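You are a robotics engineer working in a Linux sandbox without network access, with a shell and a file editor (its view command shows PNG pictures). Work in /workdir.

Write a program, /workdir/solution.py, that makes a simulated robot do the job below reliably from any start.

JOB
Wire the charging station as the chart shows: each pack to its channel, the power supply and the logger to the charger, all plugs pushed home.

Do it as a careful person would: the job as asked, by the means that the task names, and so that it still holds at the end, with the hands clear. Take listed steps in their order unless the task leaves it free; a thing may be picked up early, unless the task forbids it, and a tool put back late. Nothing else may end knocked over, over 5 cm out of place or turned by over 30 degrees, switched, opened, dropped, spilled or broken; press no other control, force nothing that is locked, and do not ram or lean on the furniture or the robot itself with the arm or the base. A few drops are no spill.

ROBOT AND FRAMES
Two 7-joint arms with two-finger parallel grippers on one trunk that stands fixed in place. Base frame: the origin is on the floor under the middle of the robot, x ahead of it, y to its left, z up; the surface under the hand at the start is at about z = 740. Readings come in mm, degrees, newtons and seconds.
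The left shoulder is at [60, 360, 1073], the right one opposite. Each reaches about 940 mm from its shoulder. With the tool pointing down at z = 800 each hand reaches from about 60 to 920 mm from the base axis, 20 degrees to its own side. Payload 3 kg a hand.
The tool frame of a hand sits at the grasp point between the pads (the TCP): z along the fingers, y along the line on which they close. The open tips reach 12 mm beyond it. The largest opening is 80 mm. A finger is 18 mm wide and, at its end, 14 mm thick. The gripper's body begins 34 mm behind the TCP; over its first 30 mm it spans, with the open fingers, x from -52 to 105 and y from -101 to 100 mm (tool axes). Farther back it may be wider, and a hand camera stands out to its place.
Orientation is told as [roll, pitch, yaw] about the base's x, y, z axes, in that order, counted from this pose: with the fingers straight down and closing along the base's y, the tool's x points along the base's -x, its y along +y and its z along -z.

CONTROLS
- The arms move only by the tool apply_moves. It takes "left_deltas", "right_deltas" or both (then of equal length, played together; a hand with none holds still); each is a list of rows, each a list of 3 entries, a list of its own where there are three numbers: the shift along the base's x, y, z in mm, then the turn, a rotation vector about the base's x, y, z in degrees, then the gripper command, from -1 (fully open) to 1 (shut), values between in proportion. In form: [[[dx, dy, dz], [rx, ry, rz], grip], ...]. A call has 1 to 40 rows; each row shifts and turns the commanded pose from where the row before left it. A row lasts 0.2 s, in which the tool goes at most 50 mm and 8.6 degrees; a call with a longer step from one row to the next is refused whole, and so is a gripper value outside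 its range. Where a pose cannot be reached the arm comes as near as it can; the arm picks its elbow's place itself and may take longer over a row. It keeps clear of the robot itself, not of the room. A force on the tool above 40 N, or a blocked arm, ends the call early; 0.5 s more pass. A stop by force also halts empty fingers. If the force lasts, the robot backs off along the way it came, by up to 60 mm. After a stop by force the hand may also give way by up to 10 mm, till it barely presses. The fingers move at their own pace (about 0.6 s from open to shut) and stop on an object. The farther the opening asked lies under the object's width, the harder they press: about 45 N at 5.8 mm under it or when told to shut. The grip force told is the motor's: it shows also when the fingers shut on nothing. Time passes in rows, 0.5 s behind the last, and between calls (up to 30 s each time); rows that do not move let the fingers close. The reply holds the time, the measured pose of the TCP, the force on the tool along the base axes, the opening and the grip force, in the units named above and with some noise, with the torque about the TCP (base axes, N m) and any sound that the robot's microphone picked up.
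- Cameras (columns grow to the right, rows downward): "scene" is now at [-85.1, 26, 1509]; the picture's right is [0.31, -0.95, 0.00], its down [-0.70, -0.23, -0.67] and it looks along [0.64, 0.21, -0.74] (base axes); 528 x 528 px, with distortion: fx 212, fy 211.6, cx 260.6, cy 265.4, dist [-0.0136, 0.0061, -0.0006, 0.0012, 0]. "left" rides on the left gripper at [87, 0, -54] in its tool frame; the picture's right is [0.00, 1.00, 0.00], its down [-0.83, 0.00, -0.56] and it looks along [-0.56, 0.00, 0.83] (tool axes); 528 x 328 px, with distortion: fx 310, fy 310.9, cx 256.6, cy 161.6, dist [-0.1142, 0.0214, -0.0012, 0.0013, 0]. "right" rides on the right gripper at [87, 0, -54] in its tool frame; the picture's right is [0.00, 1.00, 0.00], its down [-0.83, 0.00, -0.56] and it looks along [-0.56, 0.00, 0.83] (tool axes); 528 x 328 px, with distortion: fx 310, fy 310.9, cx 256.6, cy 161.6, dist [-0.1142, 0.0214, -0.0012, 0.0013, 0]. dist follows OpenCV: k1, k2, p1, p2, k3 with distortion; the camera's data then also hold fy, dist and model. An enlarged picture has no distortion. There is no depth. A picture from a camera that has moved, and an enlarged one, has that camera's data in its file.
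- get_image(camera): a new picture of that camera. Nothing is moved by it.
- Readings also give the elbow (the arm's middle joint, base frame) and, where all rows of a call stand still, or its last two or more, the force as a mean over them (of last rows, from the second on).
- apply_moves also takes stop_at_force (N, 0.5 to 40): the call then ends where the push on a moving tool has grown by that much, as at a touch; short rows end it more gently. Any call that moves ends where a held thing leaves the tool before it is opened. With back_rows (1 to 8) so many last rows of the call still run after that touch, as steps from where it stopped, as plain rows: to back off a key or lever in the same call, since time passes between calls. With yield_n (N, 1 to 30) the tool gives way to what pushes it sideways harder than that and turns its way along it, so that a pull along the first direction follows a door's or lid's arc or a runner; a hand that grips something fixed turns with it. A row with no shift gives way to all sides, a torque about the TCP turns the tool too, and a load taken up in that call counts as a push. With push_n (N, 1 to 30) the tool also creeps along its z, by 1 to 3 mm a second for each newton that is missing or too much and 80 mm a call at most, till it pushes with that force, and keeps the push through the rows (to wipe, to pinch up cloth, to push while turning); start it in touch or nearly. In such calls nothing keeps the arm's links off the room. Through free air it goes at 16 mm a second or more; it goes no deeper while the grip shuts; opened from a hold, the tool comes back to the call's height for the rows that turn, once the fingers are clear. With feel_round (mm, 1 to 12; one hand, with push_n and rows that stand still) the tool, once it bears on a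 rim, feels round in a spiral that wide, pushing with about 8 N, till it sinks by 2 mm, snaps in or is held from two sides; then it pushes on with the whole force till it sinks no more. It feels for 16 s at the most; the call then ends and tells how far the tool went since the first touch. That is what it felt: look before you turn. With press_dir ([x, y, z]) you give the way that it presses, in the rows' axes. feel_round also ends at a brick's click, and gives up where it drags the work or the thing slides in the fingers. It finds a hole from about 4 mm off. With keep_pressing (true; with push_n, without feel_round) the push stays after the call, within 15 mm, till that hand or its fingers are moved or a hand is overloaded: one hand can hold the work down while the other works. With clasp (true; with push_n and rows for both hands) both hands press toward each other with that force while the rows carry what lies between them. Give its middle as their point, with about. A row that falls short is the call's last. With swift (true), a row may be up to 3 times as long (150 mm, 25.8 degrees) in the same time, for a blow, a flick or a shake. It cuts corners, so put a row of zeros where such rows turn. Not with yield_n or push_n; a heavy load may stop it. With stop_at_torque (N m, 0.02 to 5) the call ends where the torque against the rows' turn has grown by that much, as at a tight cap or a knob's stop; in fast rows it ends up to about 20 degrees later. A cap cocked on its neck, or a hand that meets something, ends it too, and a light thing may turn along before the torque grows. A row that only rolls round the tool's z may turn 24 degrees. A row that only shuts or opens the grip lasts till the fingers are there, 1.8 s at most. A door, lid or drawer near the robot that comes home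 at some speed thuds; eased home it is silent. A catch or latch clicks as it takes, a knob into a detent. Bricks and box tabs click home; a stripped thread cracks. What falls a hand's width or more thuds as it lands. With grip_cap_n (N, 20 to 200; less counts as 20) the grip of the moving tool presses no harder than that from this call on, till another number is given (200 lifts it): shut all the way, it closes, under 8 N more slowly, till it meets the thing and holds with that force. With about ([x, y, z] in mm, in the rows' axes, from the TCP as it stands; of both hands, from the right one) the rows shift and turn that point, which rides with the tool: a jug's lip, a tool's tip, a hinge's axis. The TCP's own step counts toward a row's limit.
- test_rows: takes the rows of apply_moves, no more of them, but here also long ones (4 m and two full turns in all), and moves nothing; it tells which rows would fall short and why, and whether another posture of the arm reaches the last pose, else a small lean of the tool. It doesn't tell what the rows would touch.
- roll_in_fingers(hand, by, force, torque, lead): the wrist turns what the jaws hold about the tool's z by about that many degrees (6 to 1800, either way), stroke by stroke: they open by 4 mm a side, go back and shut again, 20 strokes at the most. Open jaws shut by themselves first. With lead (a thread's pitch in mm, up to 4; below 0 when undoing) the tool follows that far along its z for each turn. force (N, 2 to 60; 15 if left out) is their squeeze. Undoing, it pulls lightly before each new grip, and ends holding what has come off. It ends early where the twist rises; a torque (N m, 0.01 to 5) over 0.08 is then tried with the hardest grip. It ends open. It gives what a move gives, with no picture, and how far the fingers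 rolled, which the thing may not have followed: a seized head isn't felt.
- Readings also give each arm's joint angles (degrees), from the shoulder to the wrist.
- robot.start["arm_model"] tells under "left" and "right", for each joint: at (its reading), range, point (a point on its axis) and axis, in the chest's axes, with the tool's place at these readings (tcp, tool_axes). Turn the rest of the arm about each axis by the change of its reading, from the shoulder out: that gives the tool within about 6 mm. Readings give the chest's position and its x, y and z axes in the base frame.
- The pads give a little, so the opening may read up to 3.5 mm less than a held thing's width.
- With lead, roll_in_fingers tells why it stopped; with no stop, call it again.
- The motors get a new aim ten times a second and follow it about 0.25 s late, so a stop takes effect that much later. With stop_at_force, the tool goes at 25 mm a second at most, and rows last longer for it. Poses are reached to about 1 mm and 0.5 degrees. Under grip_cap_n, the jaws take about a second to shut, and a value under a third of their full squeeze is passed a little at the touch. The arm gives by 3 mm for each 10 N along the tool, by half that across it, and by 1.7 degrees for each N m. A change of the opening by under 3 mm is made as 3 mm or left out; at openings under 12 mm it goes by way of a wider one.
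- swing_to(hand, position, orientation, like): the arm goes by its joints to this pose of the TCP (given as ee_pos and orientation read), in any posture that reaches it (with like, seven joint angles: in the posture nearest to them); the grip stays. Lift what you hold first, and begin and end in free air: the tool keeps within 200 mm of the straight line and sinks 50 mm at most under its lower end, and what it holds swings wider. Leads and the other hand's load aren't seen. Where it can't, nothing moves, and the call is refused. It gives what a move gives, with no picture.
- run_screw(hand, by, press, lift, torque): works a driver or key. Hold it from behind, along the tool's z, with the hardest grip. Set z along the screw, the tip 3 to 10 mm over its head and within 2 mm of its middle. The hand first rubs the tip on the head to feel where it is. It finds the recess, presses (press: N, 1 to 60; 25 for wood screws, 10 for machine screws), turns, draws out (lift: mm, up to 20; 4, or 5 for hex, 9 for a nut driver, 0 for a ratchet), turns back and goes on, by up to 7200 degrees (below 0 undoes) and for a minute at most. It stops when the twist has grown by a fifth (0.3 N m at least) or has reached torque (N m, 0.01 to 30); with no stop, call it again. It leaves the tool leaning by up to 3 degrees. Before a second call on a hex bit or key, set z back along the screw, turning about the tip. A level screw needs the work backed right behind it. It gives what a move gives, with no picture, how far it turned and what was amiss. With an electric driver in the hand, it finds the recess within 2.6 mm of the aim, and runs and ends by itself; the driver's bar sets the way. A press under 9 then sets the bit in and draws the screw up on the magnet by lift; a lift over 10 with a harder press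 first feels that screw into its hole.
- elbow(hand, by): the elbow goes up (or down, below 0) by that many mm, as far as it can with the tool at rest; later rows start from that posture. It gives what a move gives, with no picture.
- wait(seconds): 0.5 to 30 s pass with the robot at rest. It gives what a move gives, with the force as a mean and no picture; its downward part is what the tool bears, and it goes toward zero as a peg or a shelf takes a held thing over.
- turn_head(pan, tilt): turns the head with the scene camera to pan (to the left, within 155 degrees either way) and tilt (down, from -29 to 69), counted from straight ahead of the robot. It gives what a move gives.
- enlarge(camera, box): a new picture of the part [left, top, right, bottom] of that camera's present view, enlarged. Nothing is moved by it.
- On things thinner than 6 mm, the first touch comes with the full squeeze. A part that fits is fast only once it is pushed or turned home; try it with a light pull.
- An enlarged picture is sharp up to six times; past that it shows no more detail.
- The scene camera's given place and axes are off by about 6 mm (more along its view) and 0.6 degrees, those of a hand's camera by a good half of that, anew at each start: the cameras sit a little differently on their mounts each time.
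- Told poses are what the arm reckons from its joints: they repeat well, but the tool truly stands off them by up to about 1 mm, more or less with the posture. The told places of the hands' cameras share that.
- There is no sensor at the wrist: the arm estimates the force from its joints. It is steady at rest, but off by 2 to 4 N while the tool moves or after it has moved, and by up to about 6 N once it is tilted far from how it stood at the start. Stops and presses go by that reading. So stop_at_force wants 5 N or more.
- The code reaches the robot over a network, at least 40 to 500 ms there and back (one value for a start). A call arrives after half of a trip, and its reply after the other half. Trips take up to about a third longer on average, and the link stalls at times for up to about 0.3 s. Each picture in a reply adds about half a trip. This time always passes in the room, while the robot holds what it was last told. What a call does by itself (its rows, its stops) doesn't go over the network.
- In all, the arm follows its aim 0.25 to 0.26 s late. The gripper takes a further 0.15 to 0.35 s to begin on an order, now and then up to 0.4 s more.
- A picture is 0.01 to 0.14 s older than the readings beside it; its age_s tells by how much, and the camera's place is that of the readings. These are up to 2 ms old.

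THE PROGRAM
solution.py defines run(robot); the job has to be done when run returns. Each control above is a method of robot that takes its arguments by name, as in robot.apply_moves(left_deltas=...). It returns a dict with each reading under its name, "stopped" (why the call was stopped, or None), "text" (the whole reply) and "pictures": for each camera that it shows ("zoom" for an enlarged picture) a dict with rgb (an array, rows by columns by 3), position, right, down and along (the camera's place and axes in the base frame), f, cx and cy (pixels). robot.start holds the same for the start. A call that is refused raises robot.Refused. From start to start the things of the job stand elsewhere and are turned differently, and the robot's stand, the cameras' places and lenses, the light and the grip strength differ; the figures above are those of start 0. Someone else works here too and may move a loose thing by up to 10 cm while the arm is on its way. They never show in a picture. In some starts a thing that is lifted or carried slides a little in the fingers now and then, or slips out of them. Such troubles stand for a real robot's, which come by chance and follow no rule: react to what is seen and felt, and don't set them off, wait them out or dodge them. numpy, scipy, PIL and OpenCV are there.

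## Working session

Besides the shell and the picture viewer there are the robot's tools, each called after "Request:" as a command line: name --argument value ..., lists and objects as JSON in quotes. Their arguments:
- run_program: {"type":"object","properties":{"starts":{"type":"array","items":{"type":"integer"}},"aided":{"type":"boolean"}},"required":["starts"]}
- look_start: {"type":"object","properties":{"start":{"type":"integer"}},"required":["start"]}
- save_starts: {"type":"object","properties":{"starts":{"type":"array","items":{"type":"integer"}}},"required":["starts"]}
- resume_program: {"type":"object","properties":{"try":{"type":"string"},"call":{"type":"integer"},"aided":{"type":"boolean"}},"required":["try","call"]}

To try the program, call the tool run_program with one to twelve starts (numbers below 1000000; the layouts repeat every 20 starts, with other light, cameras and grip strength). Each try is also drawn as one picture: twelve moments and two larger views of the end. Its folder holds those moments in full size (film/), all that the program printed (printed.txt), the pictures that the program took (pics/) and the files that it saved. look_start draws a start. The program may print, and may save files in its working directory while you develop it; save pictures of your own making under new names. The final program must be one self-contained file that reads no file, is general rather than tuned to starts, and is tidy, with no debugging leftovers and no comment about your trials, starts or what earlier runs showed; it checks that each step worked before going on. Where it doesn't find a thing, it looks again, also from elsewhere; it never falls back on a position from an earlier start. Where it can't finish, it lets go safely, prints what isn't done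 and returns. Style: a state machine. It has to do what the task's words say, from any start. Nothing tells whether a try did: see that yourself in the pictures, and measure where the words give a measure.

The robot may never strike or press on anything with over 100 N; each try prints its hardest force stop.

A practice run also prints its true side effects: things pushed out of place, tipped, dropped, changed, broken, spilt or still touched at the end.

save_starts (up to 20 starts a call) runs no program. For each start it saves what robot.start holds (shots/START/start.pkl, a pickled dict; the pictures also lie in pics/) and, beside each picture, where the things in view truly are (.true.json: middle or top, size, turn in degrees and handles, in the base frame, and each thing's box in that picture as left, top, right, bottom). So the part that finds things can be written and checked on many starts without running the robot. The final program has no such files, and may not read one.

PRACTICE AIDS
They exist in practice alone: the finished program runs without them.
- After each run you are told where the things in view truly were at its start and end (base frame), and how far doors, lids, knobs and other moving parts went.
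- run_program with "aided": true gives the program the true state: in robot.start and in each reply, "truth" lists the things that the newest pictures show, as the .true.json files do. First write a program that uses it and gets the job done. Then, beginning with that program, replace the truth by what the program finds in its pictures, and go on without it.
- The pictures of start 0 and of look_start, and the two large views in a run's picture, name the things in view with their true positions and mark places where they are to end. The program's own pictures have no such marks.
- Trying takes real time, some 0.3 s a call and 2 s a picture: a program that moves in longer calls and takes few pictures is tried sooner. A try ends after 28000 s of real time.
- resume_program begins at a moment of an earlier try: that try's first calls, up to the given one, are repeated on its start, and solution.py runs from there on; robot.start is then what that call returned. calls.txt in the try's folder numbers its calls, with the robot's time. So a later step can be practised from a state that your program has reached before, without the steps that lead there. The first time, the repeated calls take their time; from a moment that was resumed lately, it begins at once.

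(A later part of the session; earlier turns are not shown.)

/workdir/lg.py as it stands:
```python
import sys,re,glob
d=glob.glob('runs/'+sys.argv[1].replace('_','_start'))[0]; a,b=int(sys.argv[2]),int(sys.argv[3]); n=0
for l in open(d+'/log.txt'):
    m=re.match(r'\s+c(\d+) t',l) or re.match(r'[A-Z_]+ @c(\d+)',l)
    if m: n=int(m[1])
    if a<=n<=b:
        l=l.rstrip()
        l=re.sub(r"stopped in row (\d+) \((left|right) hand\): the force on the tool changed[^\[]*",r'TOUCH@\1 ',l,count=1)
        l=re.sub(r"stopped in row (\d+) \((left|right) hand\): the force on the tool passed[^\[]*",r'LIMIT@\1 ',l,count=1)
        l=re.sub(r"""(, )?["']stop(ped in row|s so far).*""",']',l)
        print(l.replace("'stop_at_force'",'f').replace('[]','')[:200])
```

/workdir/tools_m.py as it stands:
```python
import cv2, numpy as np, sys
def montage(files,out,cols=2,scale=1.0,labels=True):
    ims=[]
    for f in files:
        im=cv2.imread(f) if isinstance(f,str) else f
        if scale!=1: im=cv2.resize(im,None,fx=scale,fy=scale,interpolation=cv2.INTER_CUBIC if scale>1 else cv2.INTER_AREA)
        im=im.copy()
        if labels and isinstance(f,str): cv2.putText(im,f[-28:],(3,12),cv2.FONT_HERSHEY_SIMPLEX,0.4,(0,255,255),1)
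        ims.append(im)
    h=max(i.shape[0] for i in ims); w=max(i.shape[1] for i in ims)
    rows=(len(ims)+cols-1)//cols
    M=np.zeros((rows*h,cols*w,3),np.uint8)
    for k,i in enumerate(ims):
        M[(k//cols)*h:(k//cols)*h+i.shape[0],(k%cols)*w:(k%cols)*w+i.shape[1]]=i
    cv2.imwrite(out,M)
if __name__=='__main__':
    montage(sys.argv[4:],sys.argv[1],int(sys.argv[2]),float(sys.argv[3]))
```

```bash
cd /workdir && cat src/c_leads.py
```

```text
# --------------------------------------------------------------------------
# Seeing plugs and cords
# --------------------------------------------------------------------------
STRIDE = 4.0


def distance_to(mask):
    return cv2.distanceTransform((~mask).astype(np.uint8), cv2.DIST_L2, 5)


def colour_classes(rgb, on_wood, blur):
    """Share of each lead colour in each pixel, judged against the wood around it."""
    rgb = np.maximum(cv2.GaussianBlur(np.asarray(rgb, np.float32), (0, 0), 0.5), 0) + 3
    r, g, b = np.moveaxis(rgb, -1, 0)
    redness, yellowness = 1 - g / r, 1 - b / g
    wood = on_wood & (yellowness > 0.13) & (yellowness < 0.5) & (redness > 0) & (redness < 0.27) & (r > 35)
    typical = np.median(rgb[wood], 0) if wood.sum() > 50 else np.array([130.0, 110.0, 75.0])
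    wood = (wood & (b / r < 1.12 * typical[2] / typical[0])).astype(np.float32)
    local = ((cv2.GaussianBlur(rgb * wood[..., None], (0, 0), blur) + 0.01 * typical)
             / (cv2.GaussianBlur(wood, (0, 0), blur) + 0.01)[..., None])
    light = r / local[..., 0]
    black = ramp(light, 0.55, 0.25)
    yellow = ramp(yellowness - 1 + typical[2] / typical[1], 0.12, 0.36) * ramp(redness, 0.55, 0.42) * ramp(light, 0.3, 0.45)
    red = ramp(redness, 0.28, 0.55) * ramp(yellowness, 0.7, 0.5) * ramp(light, 0.15, 0.3)
    white = ramp(b / r * local[..., 0] / local[..., 2], 1.06, 1.28) * ramp(light, 0.45, 0.7)
    return {'yellow': yellow, 'red': red, 'white': white, 'black': black * (1 - red)}


def bar_surface(rear, front, width, height, squareness, spacing):
    """Middles and outward area vectors of patches that cover a rounded bar along x."""
    half = np.array([front - rear, width, height]) / 2
    middles, areas = [], []
    for axis, side in itertools.product(range(3), (-1, 1)):
        ticks = [[side] if k == axis else np.linspace(-1, 1, max(2, round(2 * half[k] / spacing)) + 1) for k in range(3)]
        p = np.stack(np.meshgrid(*ticks, indexing='ij'), -1).squeeze(axis)
        section = (abs(p[..., 1]) ** squareness + abs(p[..., 2]) ** squareness) ** (1 / squareness)
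        p = half * p / ((abs(p[..., 0]) ** 20 + section ** 20) ** (1 / 20))[..., None]
        middle = (p[1:, 1:] + p[:-1, :-1] + p[1:, :-1] + p[:-1, 1:]).reshape(-1, 3) / 4
        area = np.cross(p[1:, 1:] - p[:-1, :-1], p[1:, :-1] - p[:-1, 1:]).reshape(-1, 3) / 2
        middles.append(middle + [(rear + front) / 2, 0, 0])
        areas.append(area * np.sign((area * middle).sum(1))[:, None])
    return np.vstack(middles), np.vstack(areas)


def plug_parts(kind, spacing):
    """Surfaces of a plug as (colour, weight, middles, areas); the body comes first."""
    rear, shoulder, tip, width = PLUG_SIZE[kind]
    parts = [(kind, 1.0, (rear, shoulder, width, PLUG_HEIGHT, 2 if kind == 'black' else 14)),
             ('black', 1.0, (rear - RELIEF, rear, 7, 7, 2)),
             (CORD_COLOUR[kind], 1.5, (rear - RELIEF - 12, rear - RELIEF, 4, 4, 2))]
    if kind == 'yellow':
        parts.append((kind, 0.6, (shoulder, tip, 14, 7, 14)))
    return [(colour, weight, *bar_surface(*bar, spacing)) for colour, weight, bar in parts]


def cover(view, field, middles, areas, places, axes):
    """Sum of a field over the outline of a surface, for many poses; and the outline's area."""
    points = middles @ axes.transpose(0, 2, 1) + places[:, None]
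    sight = view.camera.pos - points
    distance = norm(sight)
    facing = np.maximum((areas @ axes.transpose(0, 2, 1) * sight).sum(-1), 0) / distance
    facing *= (norm(view.camera.pos - places.mean(0)) / distance) ** 2
    return (sample(field, view.project(points)) * facing).sum(1), facing.sum(1)


def match_plug(view, fields, parts, rows):
    """Evidence for a plug at poses given as rows of (x, y, z, yaw, pitch, roll), and the most that it could be."""
    axes = Rotation.from_euler('ZYX', rows[:, 3:], degrees=True).as_matrix()
    return sum(weight * np.array(cover(view, fields[colour], middles, areas, rows[:, :3], axes))
               for colour, weight, middles, areas in parts)


def climb(score, start, steps, rounds):
    """Maximise a function of many parameter rows at once, by ever finer patterns."""
    best, steps = np.array(start, float), np.array(steps, float)
    pattern = grid(*[(0, -1, 1) if step else [0] for step in steps])
    for _ in range(rounds):
        for _ in range(8):
            values = score(best + pattern * steps)
            if values.argmax() == 0:
                break
            best = best + pattern[values.argmax()] * steps
        steps /= 2
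    return best, values.max()


class TableMap:
    """The table top as seen from one place, laid out flat and sorted into colours."""

    def __init__(self, views, x_range, y_range, step, bulky=False):
        self.camera, self.step = views[0].camera, step
        self.corner = np.array([x_range[1], y_range[1], CORD_RADIUS])
        points = plane_points(self.corner, [0, -1, 0], [-1, 0, 0], (0, np.ptp(y_range)), (0, np.ptp(x_range)), step)
        margins = np.array([view.margin(points) for view in views])
        self.rgb = np.choose(margins.argmax(0)[..., None], [view.colours(points) for view in views])
        x, y = points[..., 0], points[..., 1]
        seen = margins.max(0) > 1
        station = (x > -7.5) & (abs(y) < 345)
        table = seen & ~station & (x > TABLE_FRONT) & (y < TABLE_LEFT)
        self.classes = colour_classes(self.rgb, table, 10 / step)
        foreign = np.where(table, sum(self.classes.values()) + (self.rgb[..., 1] > self.rgb[..., 0] + 15) > 0.3, ~station)
        foreign |= distance_to(foreign) * step < 1.5
        self.bulky = table & (distance_to((distance_to(~foreign) * step > 21) & ~station | bulky) * step < 28) & foreign
        table &= ~self.bulky
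        seen &= ~(self.bulky & (y < 0) & (x > TABLE_FRONT + 30))
        for colour, where in (('yellow', seen & (x < 2)), ('red', seen & (x < 2)), ('white', table), ('black', table)):
            self.classes[colour] = self.classes[colour] * where
        self.bare = table * np.clip(1 - sum(self.classes.values()), 0, 1)
        self.station = station

    def project(self, points):
        sight = np.asarray(points, float) - self.camera.pos
        flat = self.camera.pos[:2] + sight[..., :2] * ((CORD_RADIUS - self.camera.pos[2]) / sight[..., 2])[..., None]
        return (self.corner[:2] - flat)[..., ::-1] / self.step

    def place(self, uv, z):
        """The point at height z that shows at a pixel."""
        flat = self.corner[:2] - np.asarray(uv, float)[..., ::-1] * self.step
        share = (self.camera.pos[2] - np.asarray(z, float)) / (self.camera.pos[2] - CORD_RADIUS)
        xy = self.camera.pos[:2] + (flat - self.camera.pos[:2]) * share[..., None]
        return np.concatenate([xy, np.broadcast_to(z, xy.shape[:-1])[..., None]], -1)

    def outline(self, points, grow=0.0):
        mask = np.zeros(self.bare.shape, np.uint8)
        cv2.fillConvexPoly(mask, cv2.convexHull(np.round(self.project(points)).astype(np.int32)), 1)
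        size = 2 * int(grow / self.step) + 1
        return cv2.dilate(mask, np.ones((size, size), np.uint8)) > 0

    def fields(self, kind, spacing, taken=None):
        """Evidence for and against each part of a plug of this kind, pixel by pixel."""
        fields = {}
        for colour in {kind, 'black', CORD_COLOUR[kind]}:
            others = sum(share for name, share in self.classes.items() if name != colour)
            field = self.classes[colour] - self.bare - 0.25 * others
            if taken is not None:
                field = np.where(taken, -0.5, field)
            fields[colour] = cv2.GaussianBlur(field.astype(np.float32), (0, 0), 0.45 * spacing / self.step)
        return fields

    def fit_plug(self, kind, fields, spacing, starts):
        """Best pose of a plug lying flat, from rows of (x, y, heading); with the share that shows."""
        parts = plug_parts(kind, spacing)

        def match(rows):
            return match_plug(self, fields, parts, np.insert(rows, [2, 3, 3], [PLUG_HEIGHT / 2, 0, 0], 1))

        values = match(starts)[0]
        first = starts[values.argmax()]
        other = abs(wrap(starts[:, 2] - first[2])) > 50
        seeds = [first] + ([starts[other][values[other].argmax()]] if other.any() else [])
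        best, _ = max((climb(lambda rows: match(rows)[0], seed, (2, 2, 8), 4) for seed in seeds), key=lambda result: result[1])
        return level_pose([best[0], best[1], PLUG_HEIGHT / 2, wrap(best[2])]), np.divide(*match(best[None]))[0]

    def find_plugs(self, kind, known):
        """All loose plugs of a kind as (pose, quality), the clearest first.

        Where a plug is known to have lain, a part of it showing is enough.
        """
        taken = np.zeros(self.bare.shape, bool)
        found = []
        for _ in range(14):
            blobs = cv2.GaussianBlur((self.classes[kind] * ~taken).astype(np.float32), (0, 0), 6 / self.step)
            if blobs.max() < 0.42:
                break
            x, y, _ = self.place(np.unravel_index(blobs.argmax(), blobs.shape)[::-1], PLUG_HEIGHT / 2)
            starts = np.array([(*((x, y, 0) + turn(heading) @ (along, across, 0))[:2], heading)
                               for heading, along, across in grid(range(0, 360, 20), (-2, 4, 10), (-3, 0, 3))])
            pose, quality = self.fit_plug(kind, self.fields(kind, 3.0, taken), 3.0, starts)
            if quality > 0.3:
                found.append((pose, quality))
                taken |= self.outline(pose(plug_corners(kind)))
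            else:
                taken |= self.outline(grid((x - 4, x + 4), (y - 4, y + 4), [PLUG_HEIGHT / 2]))
        for old in known:
            if all(norm(pose.pos - old.pos) > 13 for pose, _ in found):
                starts = [*old.pos[:2], old.yaw] + grid(*[range(-9, 10, 3)] * 2, (-15, 0, 15))
                pose, quality = self.fit_plug(kind, self.fields(kind, 3.0), 3.0, starts)
                if quality > 0.15 and all(norm(other.pos - pose.pos) > 13 for other, _ in found):
                    found.append((pose, quality))
        return sorted(found, key=lambda plug: -plug[1])

    def centre_on_cord(self, kind, pose):
        """The sideways shift that brings a hand's pose over the nearest cord of this kind, or None."""
        across = np.arange(-7, 7.1, 0.5)
        flat = Pose([*pose.pos[:2], CORD_RADIUS + 0.5], turn(pose.yaw))
        share = sample(self.classes[CORD_COLOUR[kind]], self.project(flat(grid(range(-4, 5), across, [0]))))
        profile = ndimage.gaussian_filter1d(share.reshape(9, -1).mean(0), 3)
        best = np.argmax(profile - 0.04 * abs(across))
        return across[best] * flat.axes[:, 1] if profile[best] > 0.35 else None

    def follow_cord(self, kind, poses):
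        """Follow the cord from the first of these plugs.

        Returns the best pixel path of a cord's length, and (cost, pixel path) of a cord to each other plug.
        """
        own = cv2.GaussianBlur(self.classes[CORD_COLOUR[kind]].astype(np.float32), (0, 0), 1.0 / self.step)
        toll = (1 - ramp(own, 0.1, 0.85)) * (0.45 + 1.3 * (self.bare + self.station))
        tails = np.array([pose([[PLUG_SIZE[kind][0] - RELIEF - back, 0, 0] for back in (2, 8)]) for pose in poses])
        droop = tails[:, 0, 2] - PLUG_HEIGHT / 2
        tails = self.project(tails)
        outward = np.arctan2(*(tails[:, 1] - tails[:, 0]).T[::-1])
        bends = np.radians([-32, -20, -12, -6, -2.5, 0, 2.5, 6, 12, 20, 32])
        starts = grid((-2, 0, 2), (-2, 0, 2), (-0.25, 0, 0.25))
        uv, angle, cost = tails[0, 0] + starts[:, :2] / self.step, outward[0] + starts[:, 2], 0.1 * norm(starts)
        history, best = [(uv, None)], [(np.inf, 0, 0)] * len(poses)
        for n in range(1, int((CORD_LENGTH + droop[0] + droop.max() + 50) / STRIDE)):
            parent = np.repeat(np.arange(len(cost)), len(bends))
            bend = np.tile(bends, len(cost))
            angle = angle[parent] + bend
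            uv = uv[parent] + STRIDE / self.step * np.c_[np.cos(angle), np.sin(angle)]
            cost = cost[parent] + 0.45 + sample(toll - 0.45, uv) + 9 * bend ** 2
            order = np.argsort(cost)
            cells = np.round(np.c_[uv[order] * self.step / 2.5, angle[order] / 0.2]).astype(np.int64)
            keep = order[np.sort(np.unique(cells @ [1 << 40, 1 << 20, 1], return_index=True)[1])[:600]]
            uv, angle, cost = uv[keep], angle[keep], cost[keep]
            history.append((uv, parent[keep]))
            for k in range(1, len(poses)):
                excess = (n + 1) * STRIDE - CORD_LENGTH - droop[0] - droop[k]
                total = (cost + (excess / (18 + 0.25 * (droop[0] + droop[k]))) ** 2
                         + 0.35 * self.step * norm(uv - tails[k, 0]) + 3 * (1 + np.cos(angle - outward[k])))
                best[k] = min(best[k], (total.min(), n, total.argmin()))

        def path(n, i):
            points = []
            for places, parents in history[n::-1]:
                points.append(places[i])
                i = None if parents is None else parents[i]
            return np.array(points[::-1])

        return path(int(CORD_LENGTH / STRIDE), 0), [(total, path(n, i)) for total, n, i in best[1:]]


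def plug_corners(kind):
    rear, shoulder, tip, width = PLUG_SIZE[kind]
    return np.vstack([grid((rear, shoulder), (-width / 2, width / 2), (-PLUG_HEIGHT / 2, PLUG_HEIGHT / 2)),
                      grid([tip], (1.5 - width / 2, width / 2 - 1.5), (-3, 3))])


def locate_plug(maps, kind, old, sight):
    """The pose of a plug in close views, or None. It may be propped up, hang by its cord or lie on its side.

    old: where it would be if it lay flat, as seen along sight. The last view is the one from the hand's way down.
    """
    parts, corners = plug_parts(kind, 2.5), plug_corners(kind)
    fields = [near.fields(kind, 2.5) for near in maps]

    def match(rows):
        return sum(match_plug(near, field, parts, rows) for near, field in zip(maps, fields))

    def score(rows):
        lowest = rows[:, 2] + (Rotation.from_euler('ZYX', rows[:, 3:], degrees=True).as_matrix()[:, 2] @ corners.T).min(1)
        return match(rows)[0] - 12 * np.minimum(lowest, 0) ** 2 - 0.4 * abs(rows[:, 4]) - 0.15 * abs(rows[:, 5])

    starts = np.array([[*(old([along, across, 0]) + rise * sight / sight[2]), old.yaw + yaw, pitch, roll]
                       for along, across, rise, yaw, pitch, roll in grid(
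                           (-5, 0, 5), (-4, 0, 4), (0, 4, 9, 15, 22, 30), (-24, -12, 0, 12, 24), (-15, 0, 20, 40),
                           [0] if kind == 'black' else (0, 90))])
    best, _ = climb(score, starts[score(starts).argmax()], (2, 2, 2, 6, 8, 0 if kind == 'black' else 16), 3)
    if best[2] < PLUG_HEIGHT / 2 + 3.5 and abs(best[4]) < 9 and abs(best[5]) < 30:
        pose, quality = maps[-1].fit_plug(kind, fields[-1], 2.5, best[None, [0, 1, 3]])
    else:
        pose, quality = Pose(best[:3], turn(best[3], best[4])), np.divide(*match(best[None]))[0]
    astray = norm(np.cross(pose.pos - old.pos, sight / norm(sight)))
    return pose if quality > 0.3 and astray < 9 and abs(wrap(pose.yaw - old.yaw)) < 35 else None


def gauge_plug(view, kind, expected):
    """Pose in the hand's frame of the plug between the fingers, and how clearly its outline shows."""
    rgb = np.maximum(cv2.GaussianBlur(view.rgb.astype(np.float32), (0, 0), 1.0), 0) + 3
    r, g, b = np.moveaxis(rgb, -1, 0)
    if kind == 'yellow':
        share = ramp(1 - b / g, 0.27, 0.42) * ramp(g / r, 0.45, 0.58) * ramp(g / r, 1.15, 1.0)
        share *= ramp(g / np.percentile(g[share >= min(share.max(), 0.9)], 70), 0.35, 0.6)
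    elif kind == 'white':
        share = ramp(b / r, 0.66, 0.82) * ramp(g / np.percentile(g, 80), 0.3, 0.5)
    else:
        share = ramp(np.log(r / np.percentile(r, 85)), -0.7, -1.5)
    scale = view.f[0] / norm(view.camera.pos - expected.pos)
    best = np.array([*expected.pos, expected.pitch])
    prior = best.copy()
    for blur, steps in ((1.3, (1.5, 0.5, 1, 4)), (0.5, (0.6, 0.3, 0.4, 1.5))):
        parts = plug_parts(kind, 1.5 * blur)[:2]
        field = -2.5 * blur * scale ** 2 * ndimage.gaussian_laplace(share, blur * scale)

        def edge_length(rows):
            axes = np.array([turn(0, pitch) for pitch in rows[:, 3]])
            return sum(cover(view, field, middles, areas, rows[:, :3], axes)[0] * (1 if colour == kind else -1)
                       for colour, _, middles, areas in parts)

        def score(rows):
            return edge_length(rows) - (((rows - prior) / (4, 1, 4, 10)) ** 2).sum(1)

        if blur > 1:
            starts = prior + grid(range(-6, 7, 3), [0], range(-8, 9, 2), range(-24, 25, 6))
            best = starts[score(starts).argmax()]
        best, _ = climb(score, best, steps, 3)
    return Pose(best[:3], turn(0, best[3])), edge_length(best[None])[0]
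```

```bash
cd /workdir && python3 show.py 028_109 343 356 408 459 472 519
```

```text
(no output)
```

View /workdir/tmp/m.png

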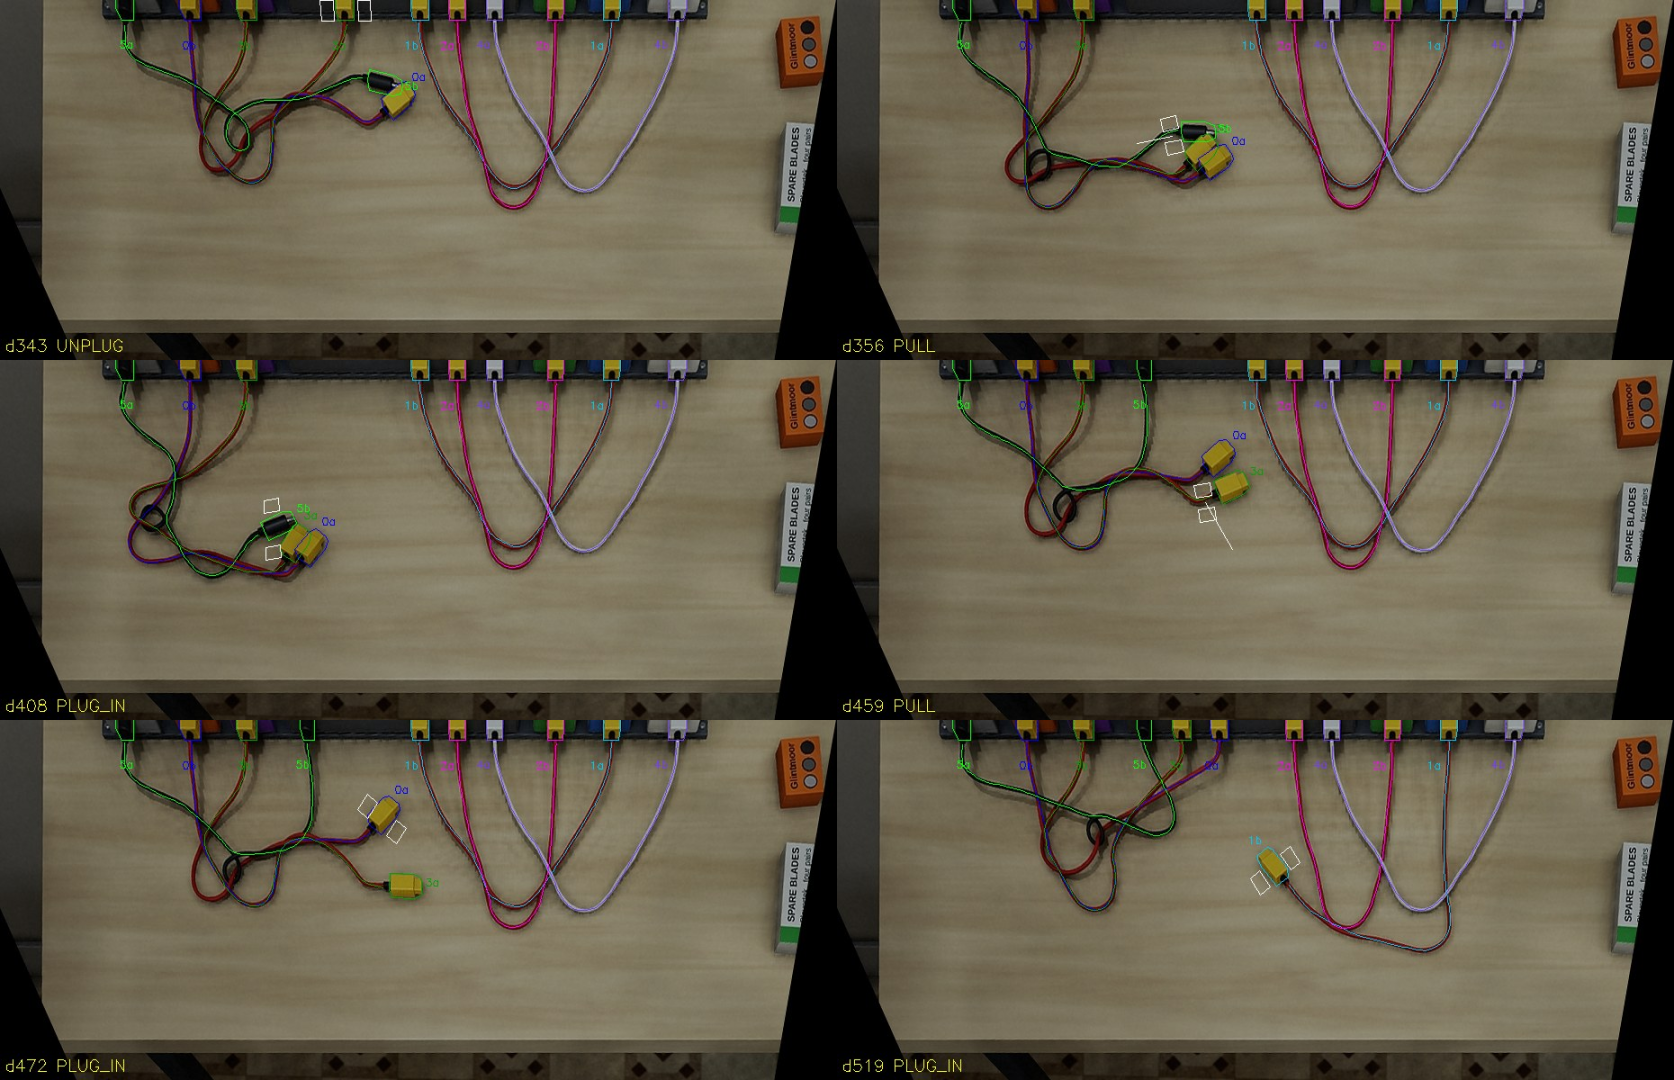

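```bash
cd /workdir && python3 lg.py 028_109 343 357 | cut -c1-230; cat src/e_plan.py
```

```text
CHOOSE @c343
    0a:(-93,6,-49) 0b:S1 1a:S10 1b:S6 2a:S7 2b:S9 3a:S4 3b:S2 4a:S8 4b:S11 5a:S0 5b:(-76,21,-103)
    -> 3a yellow UNPLUG goal 4 left cost 0.0 [-20.  60.  38.] yaw 0 tilt 15 open 26
APPROACH @c343
   c344 t692.4 l n13 [-19.7  59.4  76.6] y-0 p-15.0 w 26.5 F [1.8, -0.3, 0.3] J 40 37 -22 115 24 17 1   
UNPLUG @c344
   c345 t693.7 l n3 [-20.2  60.6  57.4] y0 p-15.0 w 26.5 F [2.4, -0.8, 0.3] J 37 39 -19 114 25 15 0   
   c346 t696.1 l n9 [-19.9  59.6  38.1] y-0 p-15.0 w 26.5 F [-0.1, 0.1, 1.4] J 37 42 -18 113 25 14 0 {f: 6}  
   c347 t697.5 l n2 [-20.   59.4  38. ] y-0 p-15.0 w 16.2 F [0.0, 0.0, 1.5] J 37 42 -18 113 25 14 0   
   c348 t700.8 l n13 [-41.4  59.2  37.6] y-0 p-15.0 w 16.2 F [0.6, -0.7, 0.2] J 38 40 -18 118 26 11 0   ['heard: pop']
LAY_DOWN @c348
   c349 t703.3 l n9 [-161.3   60.4   62.4] y-0 p-15.0 w 16.2 F [0.5, -0.2, 0.6] J 47 25 -20 142 26 2 4   
   c350 t706.0 l n11 [-161.    59.7   25.9] y-0 p-15.1 w 16.2 F [2.8, -0.4, 2.7] J 38 31 -11 139 28 -3 2 {f: 8} TOUCH@10 
   c351 t707.2 l n2 [-160.8   60.    25.9] y0 p-15.1 w 26.0 F [2.4, 0.2, 2.8] J 38 31 -11 139 28 -3 2   
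SURVEY @c351
   c352 t708.4 l n3 [-161.2   60.4   54.4] y-0 p-15.1 w 26.2 F [1.9, 0.3, 1.5] J 43 26 -16 141 26 0 3   
   c353 t711.7 l n13 [-55.3  59.5 200.6] y0 p0.2 w 50.2 F [2.1, -0.7, -0.9] J 41 22 -26 112 12 49 9   
   c354 t714.8 l n12 [-240.3  444.7  289.4] y-0 p-0.1 w 50.2 F [-0.2, 0.2, 0.2] J 22 -20 -48 140 -18 56 -14   
CHOOSE @c356
    rank 5b>3:29.4 3a>4:46.7 0a>5:49.5
    0a:(-161,28,-55) 0b:S1 1a:S10 1b:S6 2a:S7 2b:S9 3a:(-151,44,-47) 3b:S2 4a:S8 4b:S11 5a:S0 5b:(-130,48,-90)
    -> 5b black PULL goal 3 left cost 10.0 [-128.9   78.6   12.4] yaw -78 tilt -0 open 13 [-137.3  117.7   12.4]
APPROACH @c356
   c357 t721.8 l n13 [-129.4   78.4   75.3] y-78 p-0.0 w 13.2 F [0.1, -1.3, -0.2] J 42 26 -23 129 22 28 -76   
# --------------------------------------------------------------------------
# Planning
# --------------------------------------------------------------------------
class Grasp:
    """A way to take a plug: the hand's pose on it, the opening, and where the hand is to take it."""

    def __init__(self, plug, way, cost, pose, opening, end=None):
        self.plug, self.way, self.pose, self.opening, self.end = plug, way, pose, opening, end
        self.arm = None
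        self.hold = pose.inverse() @ plug.pose      # the plug in the hand's frame
        self.across = 0.0                           # how far the hand is set beside a cord
        self.entry = None                           # offset at which the shut fingers come down between raised cords
        self.slide = None                           # the way to draw the plug out before lifting it
        self.crowded = False                        # raised cords may cling to the fingers
        self.misses = 0                             # pushes that did not bring the plug home
        self.cost = cost + sum(1 + 6 * self.likeness(old) for old in plug.tries if old.way is way)

    def follow(self, pose):
        """Carry the grasp over to where the plug turns out to be, without tilting the hand too far."""
        hand = pose @ self.plug.pose.inverse() @ self.pose
        pitch = np.clip(hand.pitch, min(self.pose.pitch, -21), 8)
        rise = max(tip_drop(pitch) + 1 - hand.pos[2], 0)
        self.pose, self.plug.pose = Pose(hand.pos + [0, 0, rise], turn(hand.yaw, pitch)), pose
        self.hold = Pose([0, 0, -rise], turn(0, hand.pitch - pitch)) @ self.hold

    def likeness(self, other):
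        return np.exp(-(norm(self.pose.pos - other.pose.pos) / 14) ** 2 - ((self.opening - other.opening) / 6) ** 2
                      - (wrap(self.pose.yaw - other.pose.yaw) / 25) ** 2)


def tip_drop(tilt):
    """How far the lowest edge of the fingers lies under the grasp point."""
    return FINGER_TIP * np.cos(np.radians(tilt)) + 9 * np.sin(np.radians(abs(tilt)))


def with_tips_at(pose, z):
    return pose.shifted([0, 0, z + tip_drop(pose.pitch) - pose.pos[2]])


ENTRIES = grid((0, -12, 12, -24, 24), range(-30, 31, 2), [0])


def find_entry(obstacles, pose, opening, raised):
    """Where shut fingers can come down between raised cords, to push them aside: (cost, offset)."""
    x, y, z, play = obstacles.cords_around(pose, raised)
    lean = (z - SWEEP_Z) * np.tan(np.radians(-pose.pitch))

    def gaps(offsets, half_width):
        ahead = x - offsets[:, :1]
        return np.maximum(np.maximum(ahead, -ahead - lean) - 9, abs(y - offsets[:, 1:2]) - half_width) - CORD_RADIUS

    pushed = gaps(ENTRIES[:1] * 0, opening / 2 + FINGER)[0] < 0
    gap = gaps(ENTRIES, FINGER).min(1, initial=99)
    bending = (0.6 * norm(ENTRIES) + opening / 2) / (play[pushed].min(initial=999) + 8)
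    costs = (1.5 + 0.03 * norm(ENTRIES) + 0.04 * abs(ENTRIES[:, 0]) + 0.5 * np.maximum(6 - gap, 0) + 3 * bending
             + 3 * ramp(z[pushed].min(initial=99) - SWEEP_Z, 6, 0) + 99 * ((gap < -1) | (bending > 1)))
    low = with_tips_at(pose, SWEEP_Z)
    for n in np.argsort(costs)[:12]:
        offset = turn(pose.yaw) @ ENTRIES[n]
        if costs[n] < 99 and all(obstacles.clearance(low.shifted(share * offset), 0)[0] == 0 for share in (1, 0.5)):
            return costs[n], offset
    return np.inf, None


def body_grasps(obstacles, plug, way):
    """Grasps on the plug's body with their costs.

    Fingertips may stand on cords, but none may come between them; cords above the plug can be pushed aside first.
    """
    width = PLUG_SIZE[plug.kind][3]
    if way is Way.PLUG_IN:
        options = grid((0, -8, 8, -16, 16, -24, 24), (TILT, 21, 10), (-8, -11), (6, 3, 10), (0, -2.5, 2.5))
    else:
        options = grid((0, -15, 15, -30, 30, 180, 165, 195), (5, TILT, 24), (-5, -11, 1, 7), (6, 3, 10), [0])
    x, y, z = plug.pose.inverse()(obstacles.cords[obstacles.own > 30]).T
    overhung = (((x > 0) & (x < 23) & (abs(y) < width / 2 + 4) & (z > 4)).any()
                or obstacles.loose[obstacles.cells(plug.pose(grid((5, 11, 17), (-6, 0, 6), [0])))].max() > PLUG_HEIGHT + 1)
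    others = obstacles.own > 14
    raised = others & (obstacles.cords[:, 2] > SWEEP_Z + 0.5)
    vain_sweeps = sum(old.entry is not None and norm(old.pose.pos - plug.pose.pos) < 50 for old in plug.tries)
    grasps = []
    for (askew, tilt, along, slack, across), sweep in itertools.product(options, (False, True)):
        skew = np.radians(abs(wrap(2 * askew) / 2))
        opening = round(width / np.cos(skew) + 18 * np.tan(skew) + 2 * (slack + abs(across)))
        pose = Pose([*plug.pose([along, across, 0])[:2], tip_drop(tilt) + 1.0], turn(wrap(plug.pose.yaw + askew), -tilt))
        y, z, play = obstacles.cords_beside(pose, others & ~(raised & sweep))
        beyond = abs(y) - opening / 2
        nearest_raised, nearest = beyond[z > 6].min(initial=99), beyond.min(initial=99)
        least_play = play[(z > 6) & (beyond < FINGER + 1)].min(initial=999)
        if nearest_raised < 2 or least_play < 25 or abs(pose.yaw) > 125:
            continue
        rise, graze = obstacles.clearance(pose, opening)
        rise = max(rise, 3.3 * (nearest < FINGER + 2))
        highest = 5.3 - 9 * np.sin(np.radians(tilt)) - 1 if plug.kind == 'black' else 4.2
        if rise > highest:
            continue
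        entry_cost, entry = find_entry(obstacles, pose, opening, raised) if sweep else (0, None)
        cost = (2 * rise / highest + 0.25 * graze + np.interp(nearest_raised, (2, 7, 14, 22), (8, 4, 2.5, 0))
                + 4 * ramp(least_play, 70, 25) + ramp(nearest, 21, 16) + 14 * skew ** 2 + 0.2 * abs(slack - 6)
                + 0.15 * abs(across) + 0.08 * abs(tilt - options[0, 1]) + 0.12 * abs(along - options[0, 2])
                + 2 * bool(plug.beneath) + entry_cost + 7 * sweep * min(vain_sweeps, 2))
        if cost < np.inf:
            grasp = Grasp(plug, way, cost, pose.shifted([0, 0, rise]), opening)
            square = Pose(plug.pose([along, 0, grasp.pose.pos[2] - PLUG_HEIGHT / 2]),
                          turn(plug.pose.yaw + 180 * round(askew / 180), -tilt))
            grasp.hold, grasp.entry = square.inverse() @ plug.pose, entry
            grasp.crowded = sweep or overhung or nearest_raised < 22
            if overhung and along < 0:
                grasp.slide = -32 * plug.pose.axes[:, 0]
            grasps.append(grasp)
    return grasps


def spot_costs(obstacles, plug, places):
    """How bad each place would be for this plug to lie in."""
    x, y = places[..., 0], places[..., 1]
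    return (np.interp(obstacles.room[obstacles.cells(places)], (0, 12, 20, 34), (16, 12, 4, 0))
            + 0.15 * np.maximum(x + 75, 0) + 0.05 * np.maximum(-190 - x, 0) + 0.2 * np.maximum(abs(y) - 335, 0)
            + 0.006 * abs(y - SOCKET_Y[plug.goal]) + 0.01 * norm(places - plug.pose.pos)
            + 0.03 * np.maximum(norm(places - plug.mate.tail) - 220, 0))


def best_pull(obstacles, plug, i):
    """The best way to draw a plug into the open by point i of its cord: (cost, shift of the hand)."""
    cord = plug.cord
    ahead = cord[i - 2] - cord[i + 2]
    heading = np.degrees(np.arctan2(ahead[1], ahead[0]))
    pulls = np.array([length * turn(direction)[:, 0] for length in (40, 60, 80, 105)
                      for direction in (heading + 180, heading + 155, heading + 205, 180, 150, 210, 115, 245)])
    chain = np.repeat(np.vstack([cord[i::-max(2, i // 8)], plug.pose.pos])[None], len(pulls), 0)
    links = norm(np.diff(chain[0], axis=0))
    raised = obstacles.cords[(obstacles.cords[:, 2] > 9) & (obstacles.play < 999), :2]
    gaps, shares = np.full(len(pulls), 99.0), np.linspace(0.125, 1, 8)
    for share in shares:
        chain[:, 0] = cord[i] + share * pulls
        for n, link in enumerate(links):
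            toward = chain[:, n + 1] - chain[:, n]
            chain[:, n + 1] = chain[:, n] + toward * (link / norm(toward))[:, None]
        gaps = np.minimum(gaps, norm(chain[:, :1, :2] - raised).min(1, initial=99) + np.maximum(25 - share * norm(pulls), 0))
    nose, (x, y, _) = chain[:, -1] - chain[:, -2], chain[:, 0].T
    strain = norm(chain[:, 0] - plug.mate.tail) - (CORD_LENGTH - STRIDE * i - 30)
    costs = (spot_costs(obstacles, plug, chain[:, -1]) + 2 * np.arctan2(nose[:, 1], nose[:, 0]) ** 2 + 7 * ramp(gaps, 14, 3)
             + 0.2 * np.maximum(TABLE_FRONT + 40 - x, 0) + 0.3 * np.maximum(x + 70, 0) + 0.2 * np.maximum(abs(y) - 350, 0)
             + np.maximum(strain, 0) * (0.1 if plug.mate.socket is None else 1))
    for end in obstacles.loops:
        hooked = norm((cord[i] + shares[:, None, None] * pulls)[..., None, :2] - end.cord[:, :2]).min((0, 2)) < 18
        spanned = norm(chain[:, 0] - end.tail) + norm(chain[:, 0] - end.mate.tail)
        costs += 0.3 * hooked * np.maximum(spanned - (CORD_LENGTH - 68), 0)
    return costs.min(), pulls[costs.argmin()]


def cord_grasps(obstacles, plug):
    """Grasps on the cord behind the plug, each with the pull that brings the plug into the open."""
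    cord, grasps = plug.cord, []
    for i in range(2, min(len(cord) - 3, 62), 2):
        if cord[i, 2] > 9:
            continue
        ahead = cord[i - 2] - cord[i + 2]
        heading = np.degrees(np.arctan2(ahead[1], ahead[0]))
        pull_cost, pull = best_pull(obstacles, plug, i)
        for askew, tilt, (opening, across) in itertools.product(
                (0, -15, 15), (0, 12), ((13, 0), (12, -3), (12, 3), (26, -8), (26, 8))):
            axes = turn(wrap(2 * (heading + askew)) / 2, -tilt)
            opening += round(0.3 * abs(askew))
            pose = Pose([*cord[i, :2], tip_drop(tilt) + 0.4] + across * axes[:, 1], axes)
            others = abs(obstacles.own - STRIDE * i) > 24
            y, z, play = obstacles.cords_beside(pose, others)
            beyond, low = abs(y) - opening / 2, z < SWEEP_Z + 0.5
            along = low & (beyond < -2.5)
            overlap = FINGER + CORD_RADIUS - beyond[low & ~along].min(initial=99)
            if overlap > 2.5 or (play[along] < 999).any():
                continue
            rise, graze = obstacles.clearance(pose, opening)
            cost = (7 + 0.6 * pull_cost + 0.25 * graze + np.interp(overlap, (-5, 0, 2.5), (0, 2, 6)) + 3 * along.any()
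                    + 0.05 * abs(askew) + 0.05 * tilt + 0.3 * abs(across) + 0.012 * STRIDE * i + 99 * rise)
            entry = None
            if (beyond[~low] < FINGER + 4).any():
                entry_cost, entry = find_entry(obstacles, pose, opening, others & (obstacles.cords[:, 2] > SWEEP_Z + 0.5))
                cost += entry_cost + 3
            if cost < 40:
                end = Pose(pose.pos + pull, turn(pose.yaw - np.clip(pose.yaw / 2, -15, 15), -tilt))
                grasps.append(Grasp(plug, Way.PULL, cost, pose, opening, end))
                grasps[-1].entry, grasps[-1].across = entry, across
    return grasps


def drags(obstacles, plug):
    """Ways to draw a plug into the open under the shut fingertips, where there is no room to take it."""
    raised = (obstacles.own > 14) & (obstacles.cords[:, 2] > SWEEP_Z + 0.5)
    grasps = []
    for yaw, across, direction, length in grid((0, -12, 12), (0, -7, 7), (180, 155, 205, 125, 235, 95, 265), (60, 36)):
        axes, way = turn(yaw, -TILT), turn(direction)[:, 0]
        pose = Pose(plug.pose([-4, 0, PLUG_HEIGHT / 2]) - 4 * way - axes @ [-9, across, -FINGER_TIP], axes)
        path = [pose.shifted(share * length * way + [0, 0, 1]) for share in np.linspace(0, 1, 4)]
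        if any(obstacles.clearance(point, 0)[0] > 0 for point in path):
            continue
        beside = [obstacles.cords_beside(point, raised) for point in path]
        plays = [play[abs(y) < FINGER + 4].min(initial=np.inf) for y, _, play in beside]
        entry_cost, entry = find_entry(obstacles, pose, 0, raised) if plays[0] < np.inf else (0, None)
        cost = (12 + 0.5 * spot_costs(obstacles, plug, plug.pose.pos + 0.8 * length * way) + 0.05 * abs(yaw) + 0.2 * abs(across)
                + entry_cost + sum(np.interp(plays, (25, 70, 999, 1000), (20, 2, 1, 0))) + 4 * bool(plug.beneath))
        if cost < np.inf:
            grasps.append(Grasp(plug, Way.DRAG, cost, pose, 0, path[-1]))
            grasps[-1].entry, grasps[-1].slide = entry, length * way
    return grasps


def choose_arm(grasps, arms, goal_of):
    """The cheapest of the grasps that an arm can reach, both on the table and at its goal."""
    best = None
    for grasp in sorted(grasps, key=lambda grasp: grasp.cost):
        if best and grasp.cost > best.cost:
            break
        poses = (grasp.pose, goal_of(grasp))
        margin, arm = max(((min(arm.reach(pose) for pose in poses), arm) for arm in arms), key=lambda pair: pair[0])
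        grasp.cost += 0.04 * max(35 - margin, 0)
        if margin > 5 and (best is None or grasp.cost < best.cost):
            grasp.arm, best = arm, grasp
    return best


def find_spot(obstacles, plug, arm, arms):
    """The best place within this arm's reach to lay a plug down for the next grasp: (cost, place)."""
    spots = grid(range(-210, -59, 10), range(-340, 341, 10), [PLUG_HEIGHT / 2])
    costs = spot_costs(obstacles, plug, spots)
    for n in np.flatnonzero(costs < costs.min() + 10) if obstacles.lying else ():
        cord = likely_cord(Pose(spots[n], np.eye(3)), plug.mate.pose)[:30]
        costs[n] += 10 * ramp(min(gap_to(cord, other) for other in obstacles.lying), 40, 15)
    upright = Pose([-8, 0, 9], turn(0, -TILT))
    inserter = max(arms, key=lambda other: other.reach(seated_pose(plug.goal) @ upright))
    n = next((n for n in np.argsort(costs) if min(a.reach(upright.shifted(spots[n])) for a in (arm, inserter)) > 30), 0)
    return costs[n], spots[n]


def plan_grasp(table, plugs, plug, arms):
    """The best way to bring this plug nearer to its socket, or None."""
    obstacles = Obstacles(table, plugs, plug)
    if not plug.seen:
        return choose_arm(cord_grasps(obstacles, plug), arms, lambda grasp: grasp.end)
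    seat = seated_pose(plug.goal)
    plans = [choose_arm(body_grasps(obstacles, plug, Way.PLUG_IN), arms, lambda grasp: seat @ grasp.hold.inverse())]
    if plans[0] is None or plans[0].cost > 7:
        shifts = body_grasps(obstacles, plug, Way.SHIFT)
        for arm in arms:
            cost, spot = find_spot(obstacles, plug, arm, arms)
            options = [copy.copy(grasp) for grasp in shifts]
            for grasp in options:
                backward = grasp.hold.axes[0, 0] < 0
                grasp.end = Pose(spot, turn(np.copysign(70, plug.pose.yaw) * backward)) @ grasp.hold.inverse()
                grasp.cost += 7 + 0.6 * cost + 4 * backward
            plans.append(choose_arm(options, [arm], lambda grasp: grasp.end))
        plans.append(choose_arm(cord_grasps(obstacles, plug) + drags(obstacles, plug), arms, lambda grasp: grasp.end))
    return min(filter(None, plans), key=lambda plan: plan.cost, default=None)


def likely_cord(first, second):
    """Roughly how the cord will come to lie between two plugs at these poses."""
    tails = np.array([pose([-25, 0, 0]) for pose in (first, second)]) * [1, 1, 0]
    span = tails[0] - tails[1]
    side = np.array([0, np.copysign(1, span[1]), 0])
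    back = np.cross(span, [0, 0, 1]) * -side[1] / max(norm(span), 1) - [1, 0, 0]
    back /= norm(back)
    bend = tails.mean(0) + back * np.sqrt(max((0.46 * CORD_LENGTH) ** 2 - (norm(span) / 2) ** 2, 900))
    across = np.cross([0, 0, 1], back) * -side[1]
    s = np.linspace(0, 1, 30)[:, None]
    legs = [(1 - s) ** 3 * tail + 3 * s * (1 - s) ** 2 * (tail - 65 * pose.axes[:, 0])
            + 3 * s ** 2 * (1 - s) * (bend + 40 * sign * across) + s ** 3 * bend
            for tail, pose, sign in zip(tails, (first, second), (1, -1))]
    for leg, pose in zip(legs, (first, second)):
        leg[:, 2] = hanging_height(pose, norm(leg - leg[0]))
    return np.vstack([legs[0], legs[1][::-1]])


def gap_to(cord, plug):
    """Distance from a plug's body to a cord, as seen from above."""
    return norm(cord[:, None, :2] - plug.pose(grid((-15, -5, 5), [0], [0]))[:, :2]).min()


def burial(cord, plug):
    """How much a raised cord along these points hinders the grasp of a plug.

    It is hard to push aside close to the sockets, and far from them, where it comes down to the table.
    """
    x = plug.pose.pos[0]
    gap = gap_to(cord, plug) - 16 * ramp(x, -60, -30)
    return np.interp(x, (-160, -120, -65, -35), (6.5, 3.5, 3.5, 8)) * np.interp(gap, (8, 20, 32, 48), (1, 0.7, 0.2, 0))


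def side_of(plug):
    """1 for the left end of a lead, -1 for the right one: so plugged in, the cord has no loop."""
    if not plug.whole:
        return np.copysign(1, plug.mate.pose.inverse()(plug.pose.pos)[1] - plug.pose.inverse()(plug.mate.pose.pos)[1])
    steps = np.diff(np.vstack([plug.pose.pos, plug.cord[2:-2:2], plug.mate.pose.pos]), axis=0)
    return np.copysign(1, wrap(np.diff(np.degrees(np.arctan2(steps[:, 1], steps[:, 0])))).sum())


def future_cord(lead, goals, moved):
    """The cord from a lead's first end to its second, once these plugs were plugged in."""
    if lead[0].whole and not moved:
        return lead[0].cord
    return likely_cord(*(seated_pose(goals[end]) if end in moved else end.pose for end in lead))


def swing(plug, goals):
    """How much a loose mate swings round and creeps forward when this plug goes to its socket."""
    ahead, aside, _ = abs(socket_place(goals[plug]) - plug.pose.pos)
    return ramp(aside, 70, 170) + 0.3 * ramp(ahead, 60, 130)


def parting(lead, other, goals):
    """How hard two leads would pull at each other if they were linked, from 0 to 1."""
    return ramp(abs(sum(SOCKET_Y[goals[a]] - SOCKET_Y[goals[b]] for a, b in zip(lead, other))) / 2, 150, 320)


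def own_cost(order, goals):
    """Cost of plugging in the loose ends of one lead in this order."""
    if len(order) < 2:
        return 0
    first, second = order
    apart = (SOCKET_Y[goals[first]] - second.pose.pos[1]) * side_of(first)
    return (9 * ramp(apart, 25, -15) + 0.02 * max(apart - 200, 0) + 3 * swing(first, goals) * ramp(second.pose.pos[0], -130, -60)
            + burial(likely_cord(seated_pose(goals[first]), second.pose)[:20], second))


def move_cost(plug, lead, goals, moved, cord):
    """What another lead adds to the cost of plugging in a plug, once these of its ends were moved and it lies along cord."""
    socket_y = SOCKET_Y[goals[plug]]
    loose = [end for end in lead if end.socket is None and end not in moved]
    if moved:
        crossed = plug.cord is not None and norm(cord[:, None, :2] - plug.cord[:, :2]).min() < 8
        hindrance = burial(cord, plug)
    else:
        crossed = max(plug.under[end] for end in lead)
        hindrance = max(7 * bool(plug.beneath & set(lead)), burial(cord, plug) * (0.3 if len(loose) == 2 else 1))
    hindrance += sum(5 * ramp(norm(end.pose.pos - plug.pose.pos), 38, 22) for end in loose)
    travel = 0.5 + 0.5 * ramp(abs(socket_y - plug.pose.pos[1]), 20, 200)
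    first, last = sorted(((plug.pose.pos[1] + plug.mate.pose.pos[1]) / 2, (socket_y + SOCKET_Y[goals[plug.mate]]) / 2))
    ploughed = ramp(min(last, cord[:, 1].max()) - max(first, cord[:, 1].min()), -20, 60)
    return (hindrance + crossed * travel * (0.5 + 3.5 * len(loose) + 6 * parting((plug, plug.mate), lead, goals))
            + 1.2 * ploughed * len(loose) + 1.2 * (len(loose) == 1))


def pair_costs(pair, goals):
    """A function that tells what two leads cost each other when their loose ends are plugged in in some order.

    A lead that is moved stays under the other as often as it was; any new crossing has it on top.
    What is left over in crossings of both kinds links the two leads.
    """
    @functools.lru_cache(None)
    def cord(k, moved):
        return future_cord(pair[k], goals, moved)

    @functools.lru_cache(None)
    def step(plug, k, moved):
        return move_cost(plug, pair[k], goals, moved, cord(k, moved))

    @functools.lru_cache(None)
    def crossing_sum(*moved):
        return crossings(cord(0, moved[0]), cord(1, moved[1])).sum()

    def cost(order):
        under = [pair[0][0].threading[pair[1][0]], -pair[1][0].threading[pair[0][0]]]
        moved, total = [frozenset(), frozenset()], 0
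        for plug in order:
            other = int(plug in pair[0])
            total += step(plug, other, moved[other])
            if plug.mate.socket is None and not moved[1 - other]:
                total += 4 * swing(plug, goals) * sum(ramp(norm(end.pose.pos - plug.mate.pose.pos), 55, 28)
                                                      for end in set(pair[other]) - moved[other] if end.socket is None)
            moved[1 - other] |= {plug}
            under[other] = crossing_sum(*moved) - under[1 - other]
        links = (abs(under[0]) + abs(under[1]) - abs(sum(under))) / 2
        return total + links * (7 + 25 * parting(*pair, goals))

    return cost


def share_sockets(leads, partner):
    """All ways to give the leads their sockets, the left end to the left one: (cost, goal of each plug)."""
    fresh = [(a, b) if side_of(a) > 0 else (b, a) for a, b in leads if a.socket is None and b.socket is None]
    settled = {}
    for end in itertools.chain(*leads):
        if end.socket is not None:
            settled.update({end: end.socket, end.mate: partner[end.socket]})
    free = [pair for pair in partner.items() if pair[0] < pair[1] and pair[0] not in settled.values()]
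    for share in itertools.permutations(free, len(fresh)):
        if all(lead[0].kind == SOCKET_KIND[pair[0]] for lead, pair in zip(fresh, share)):
            goals = dict(zip(itertools.chain(*fresh), itertools.chain(*share)))
            cost = sum(0.6 * ((end.pose.pos[1] - SOCKET_Y[goal]) / 100) ** 2 for end, goal in goals.items())
            yield cost, {**settled, **goals}


def order_tables(leads, loose, goals):
    """For each lead and each two leads: the numbers of their loose ends, and the cost of each order of these."""
    groups = [(lead, lambda order: own_cost(order, goals)) for lead in leads]
    groups += [(a + b, pair_costs((a, b), goals)) for a, b in itertools.combinations(leads, 2)]
    for plugs, cost in groups:
        ends = [end for end in plugs if end in loose]
        if ends:
            table = np.zeros((len(ends),) * len(ends))
            for order in itertools.permutations(range(len(ends))):
                table[order] = cost([ends[n] for n in order])
            yield [loose.index(end) for end in ends], table


def improve_order(tables, order):
    """Swap stretches of an order, all but its first plug, for as long as that helps: (cost, order)."""
    count = len(order)
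    swaps = np.array([range(count)] + [np.r_[:i, j:k, i:j, k:count] for i, j, k in itertools.combinations(range(1, count + 1), 3)])
    while True:
        turns = np.argsort(order[swaps])
        costs = sum(table[tuple(np.argsort(turns[:, ends]).T)] for ends, table in tables)
        if costs.min() > costs[0] - 1e-6:
            return costs[0], order
        order = order[swaps[costs.argmin()]]


def rank_plugs(leads, partner):
    """Search the orders of plugging in, for the one that tangles and buries least.

    Returns, for each loose plug, the cost of the whole job when it goes next, and the goals for that case.
    """
    loose = [end for lead in leads for end in lead if end.socket is None]
    options, best = {}, (np.inf, np.arange(len(loose)))
    shares = sorted(share_sockets(leads, partner), key=lambda share: share[0])
    for cost, goals in [share for share in shares if share[0] < shares[0][0] + 8]:
        tables = list(order_tables(leads, loose, goals))
        for attempt, first in itertools.product(range(3), range(len(loose))):
            rest = best[1] if attempt == 2 else np.random.default_rng(attempt).permutation(len(loose))
            total, order = improve_order(tables, np.r_[first, rest[rest != first]])
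            best = min(best, (cost + total, order), key=lambda found: found[0])
            if cost + total < options.get(first, [np.inf])[0]:
                options[first] = cost + total, loose[first], goals
    return sorted(options.values(), key=lambda option: option[0])


def plan_next(table, plugs, partner, arms):
    """The grasp that serves the whole job best, or None."""
    leads = [(a, b) for a, b in itertools.combinations(plugs, 2) if a.mate is b and a.pose and b.pose]
    least, best = np.inf, None
    for total, plug, goals in rank_plugs(leads, partner):
        plug.goal = goals[plug]
        total += 1.2 * len(plug.tries) + 6 * (not plug.seen) + 15 * plug.waiting
        if total < least and plug.cord is not None and len(plug.tries) < MOST_TRIES:
            grasp = plan_grasp(table, plugs, plug, arms)
            if grasp and total + 0.3 * grasp.cost < least:
                least, best = total + 0.3 * grasp.cost, grasp
    return best


def misplaced(plugs, partner):
    """The seated plugs that join, or are bound to join, sockets that do not belong together."""
    owner = {plug.socket: plug for plug in plugs if plug.socket is not None}
    return [plug for socket, plug in owner.items()
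            if plug.mate.socket not in (None, partner[socket]) or owner.get(partner[socket], plug.mate) is not plug.mate]
```

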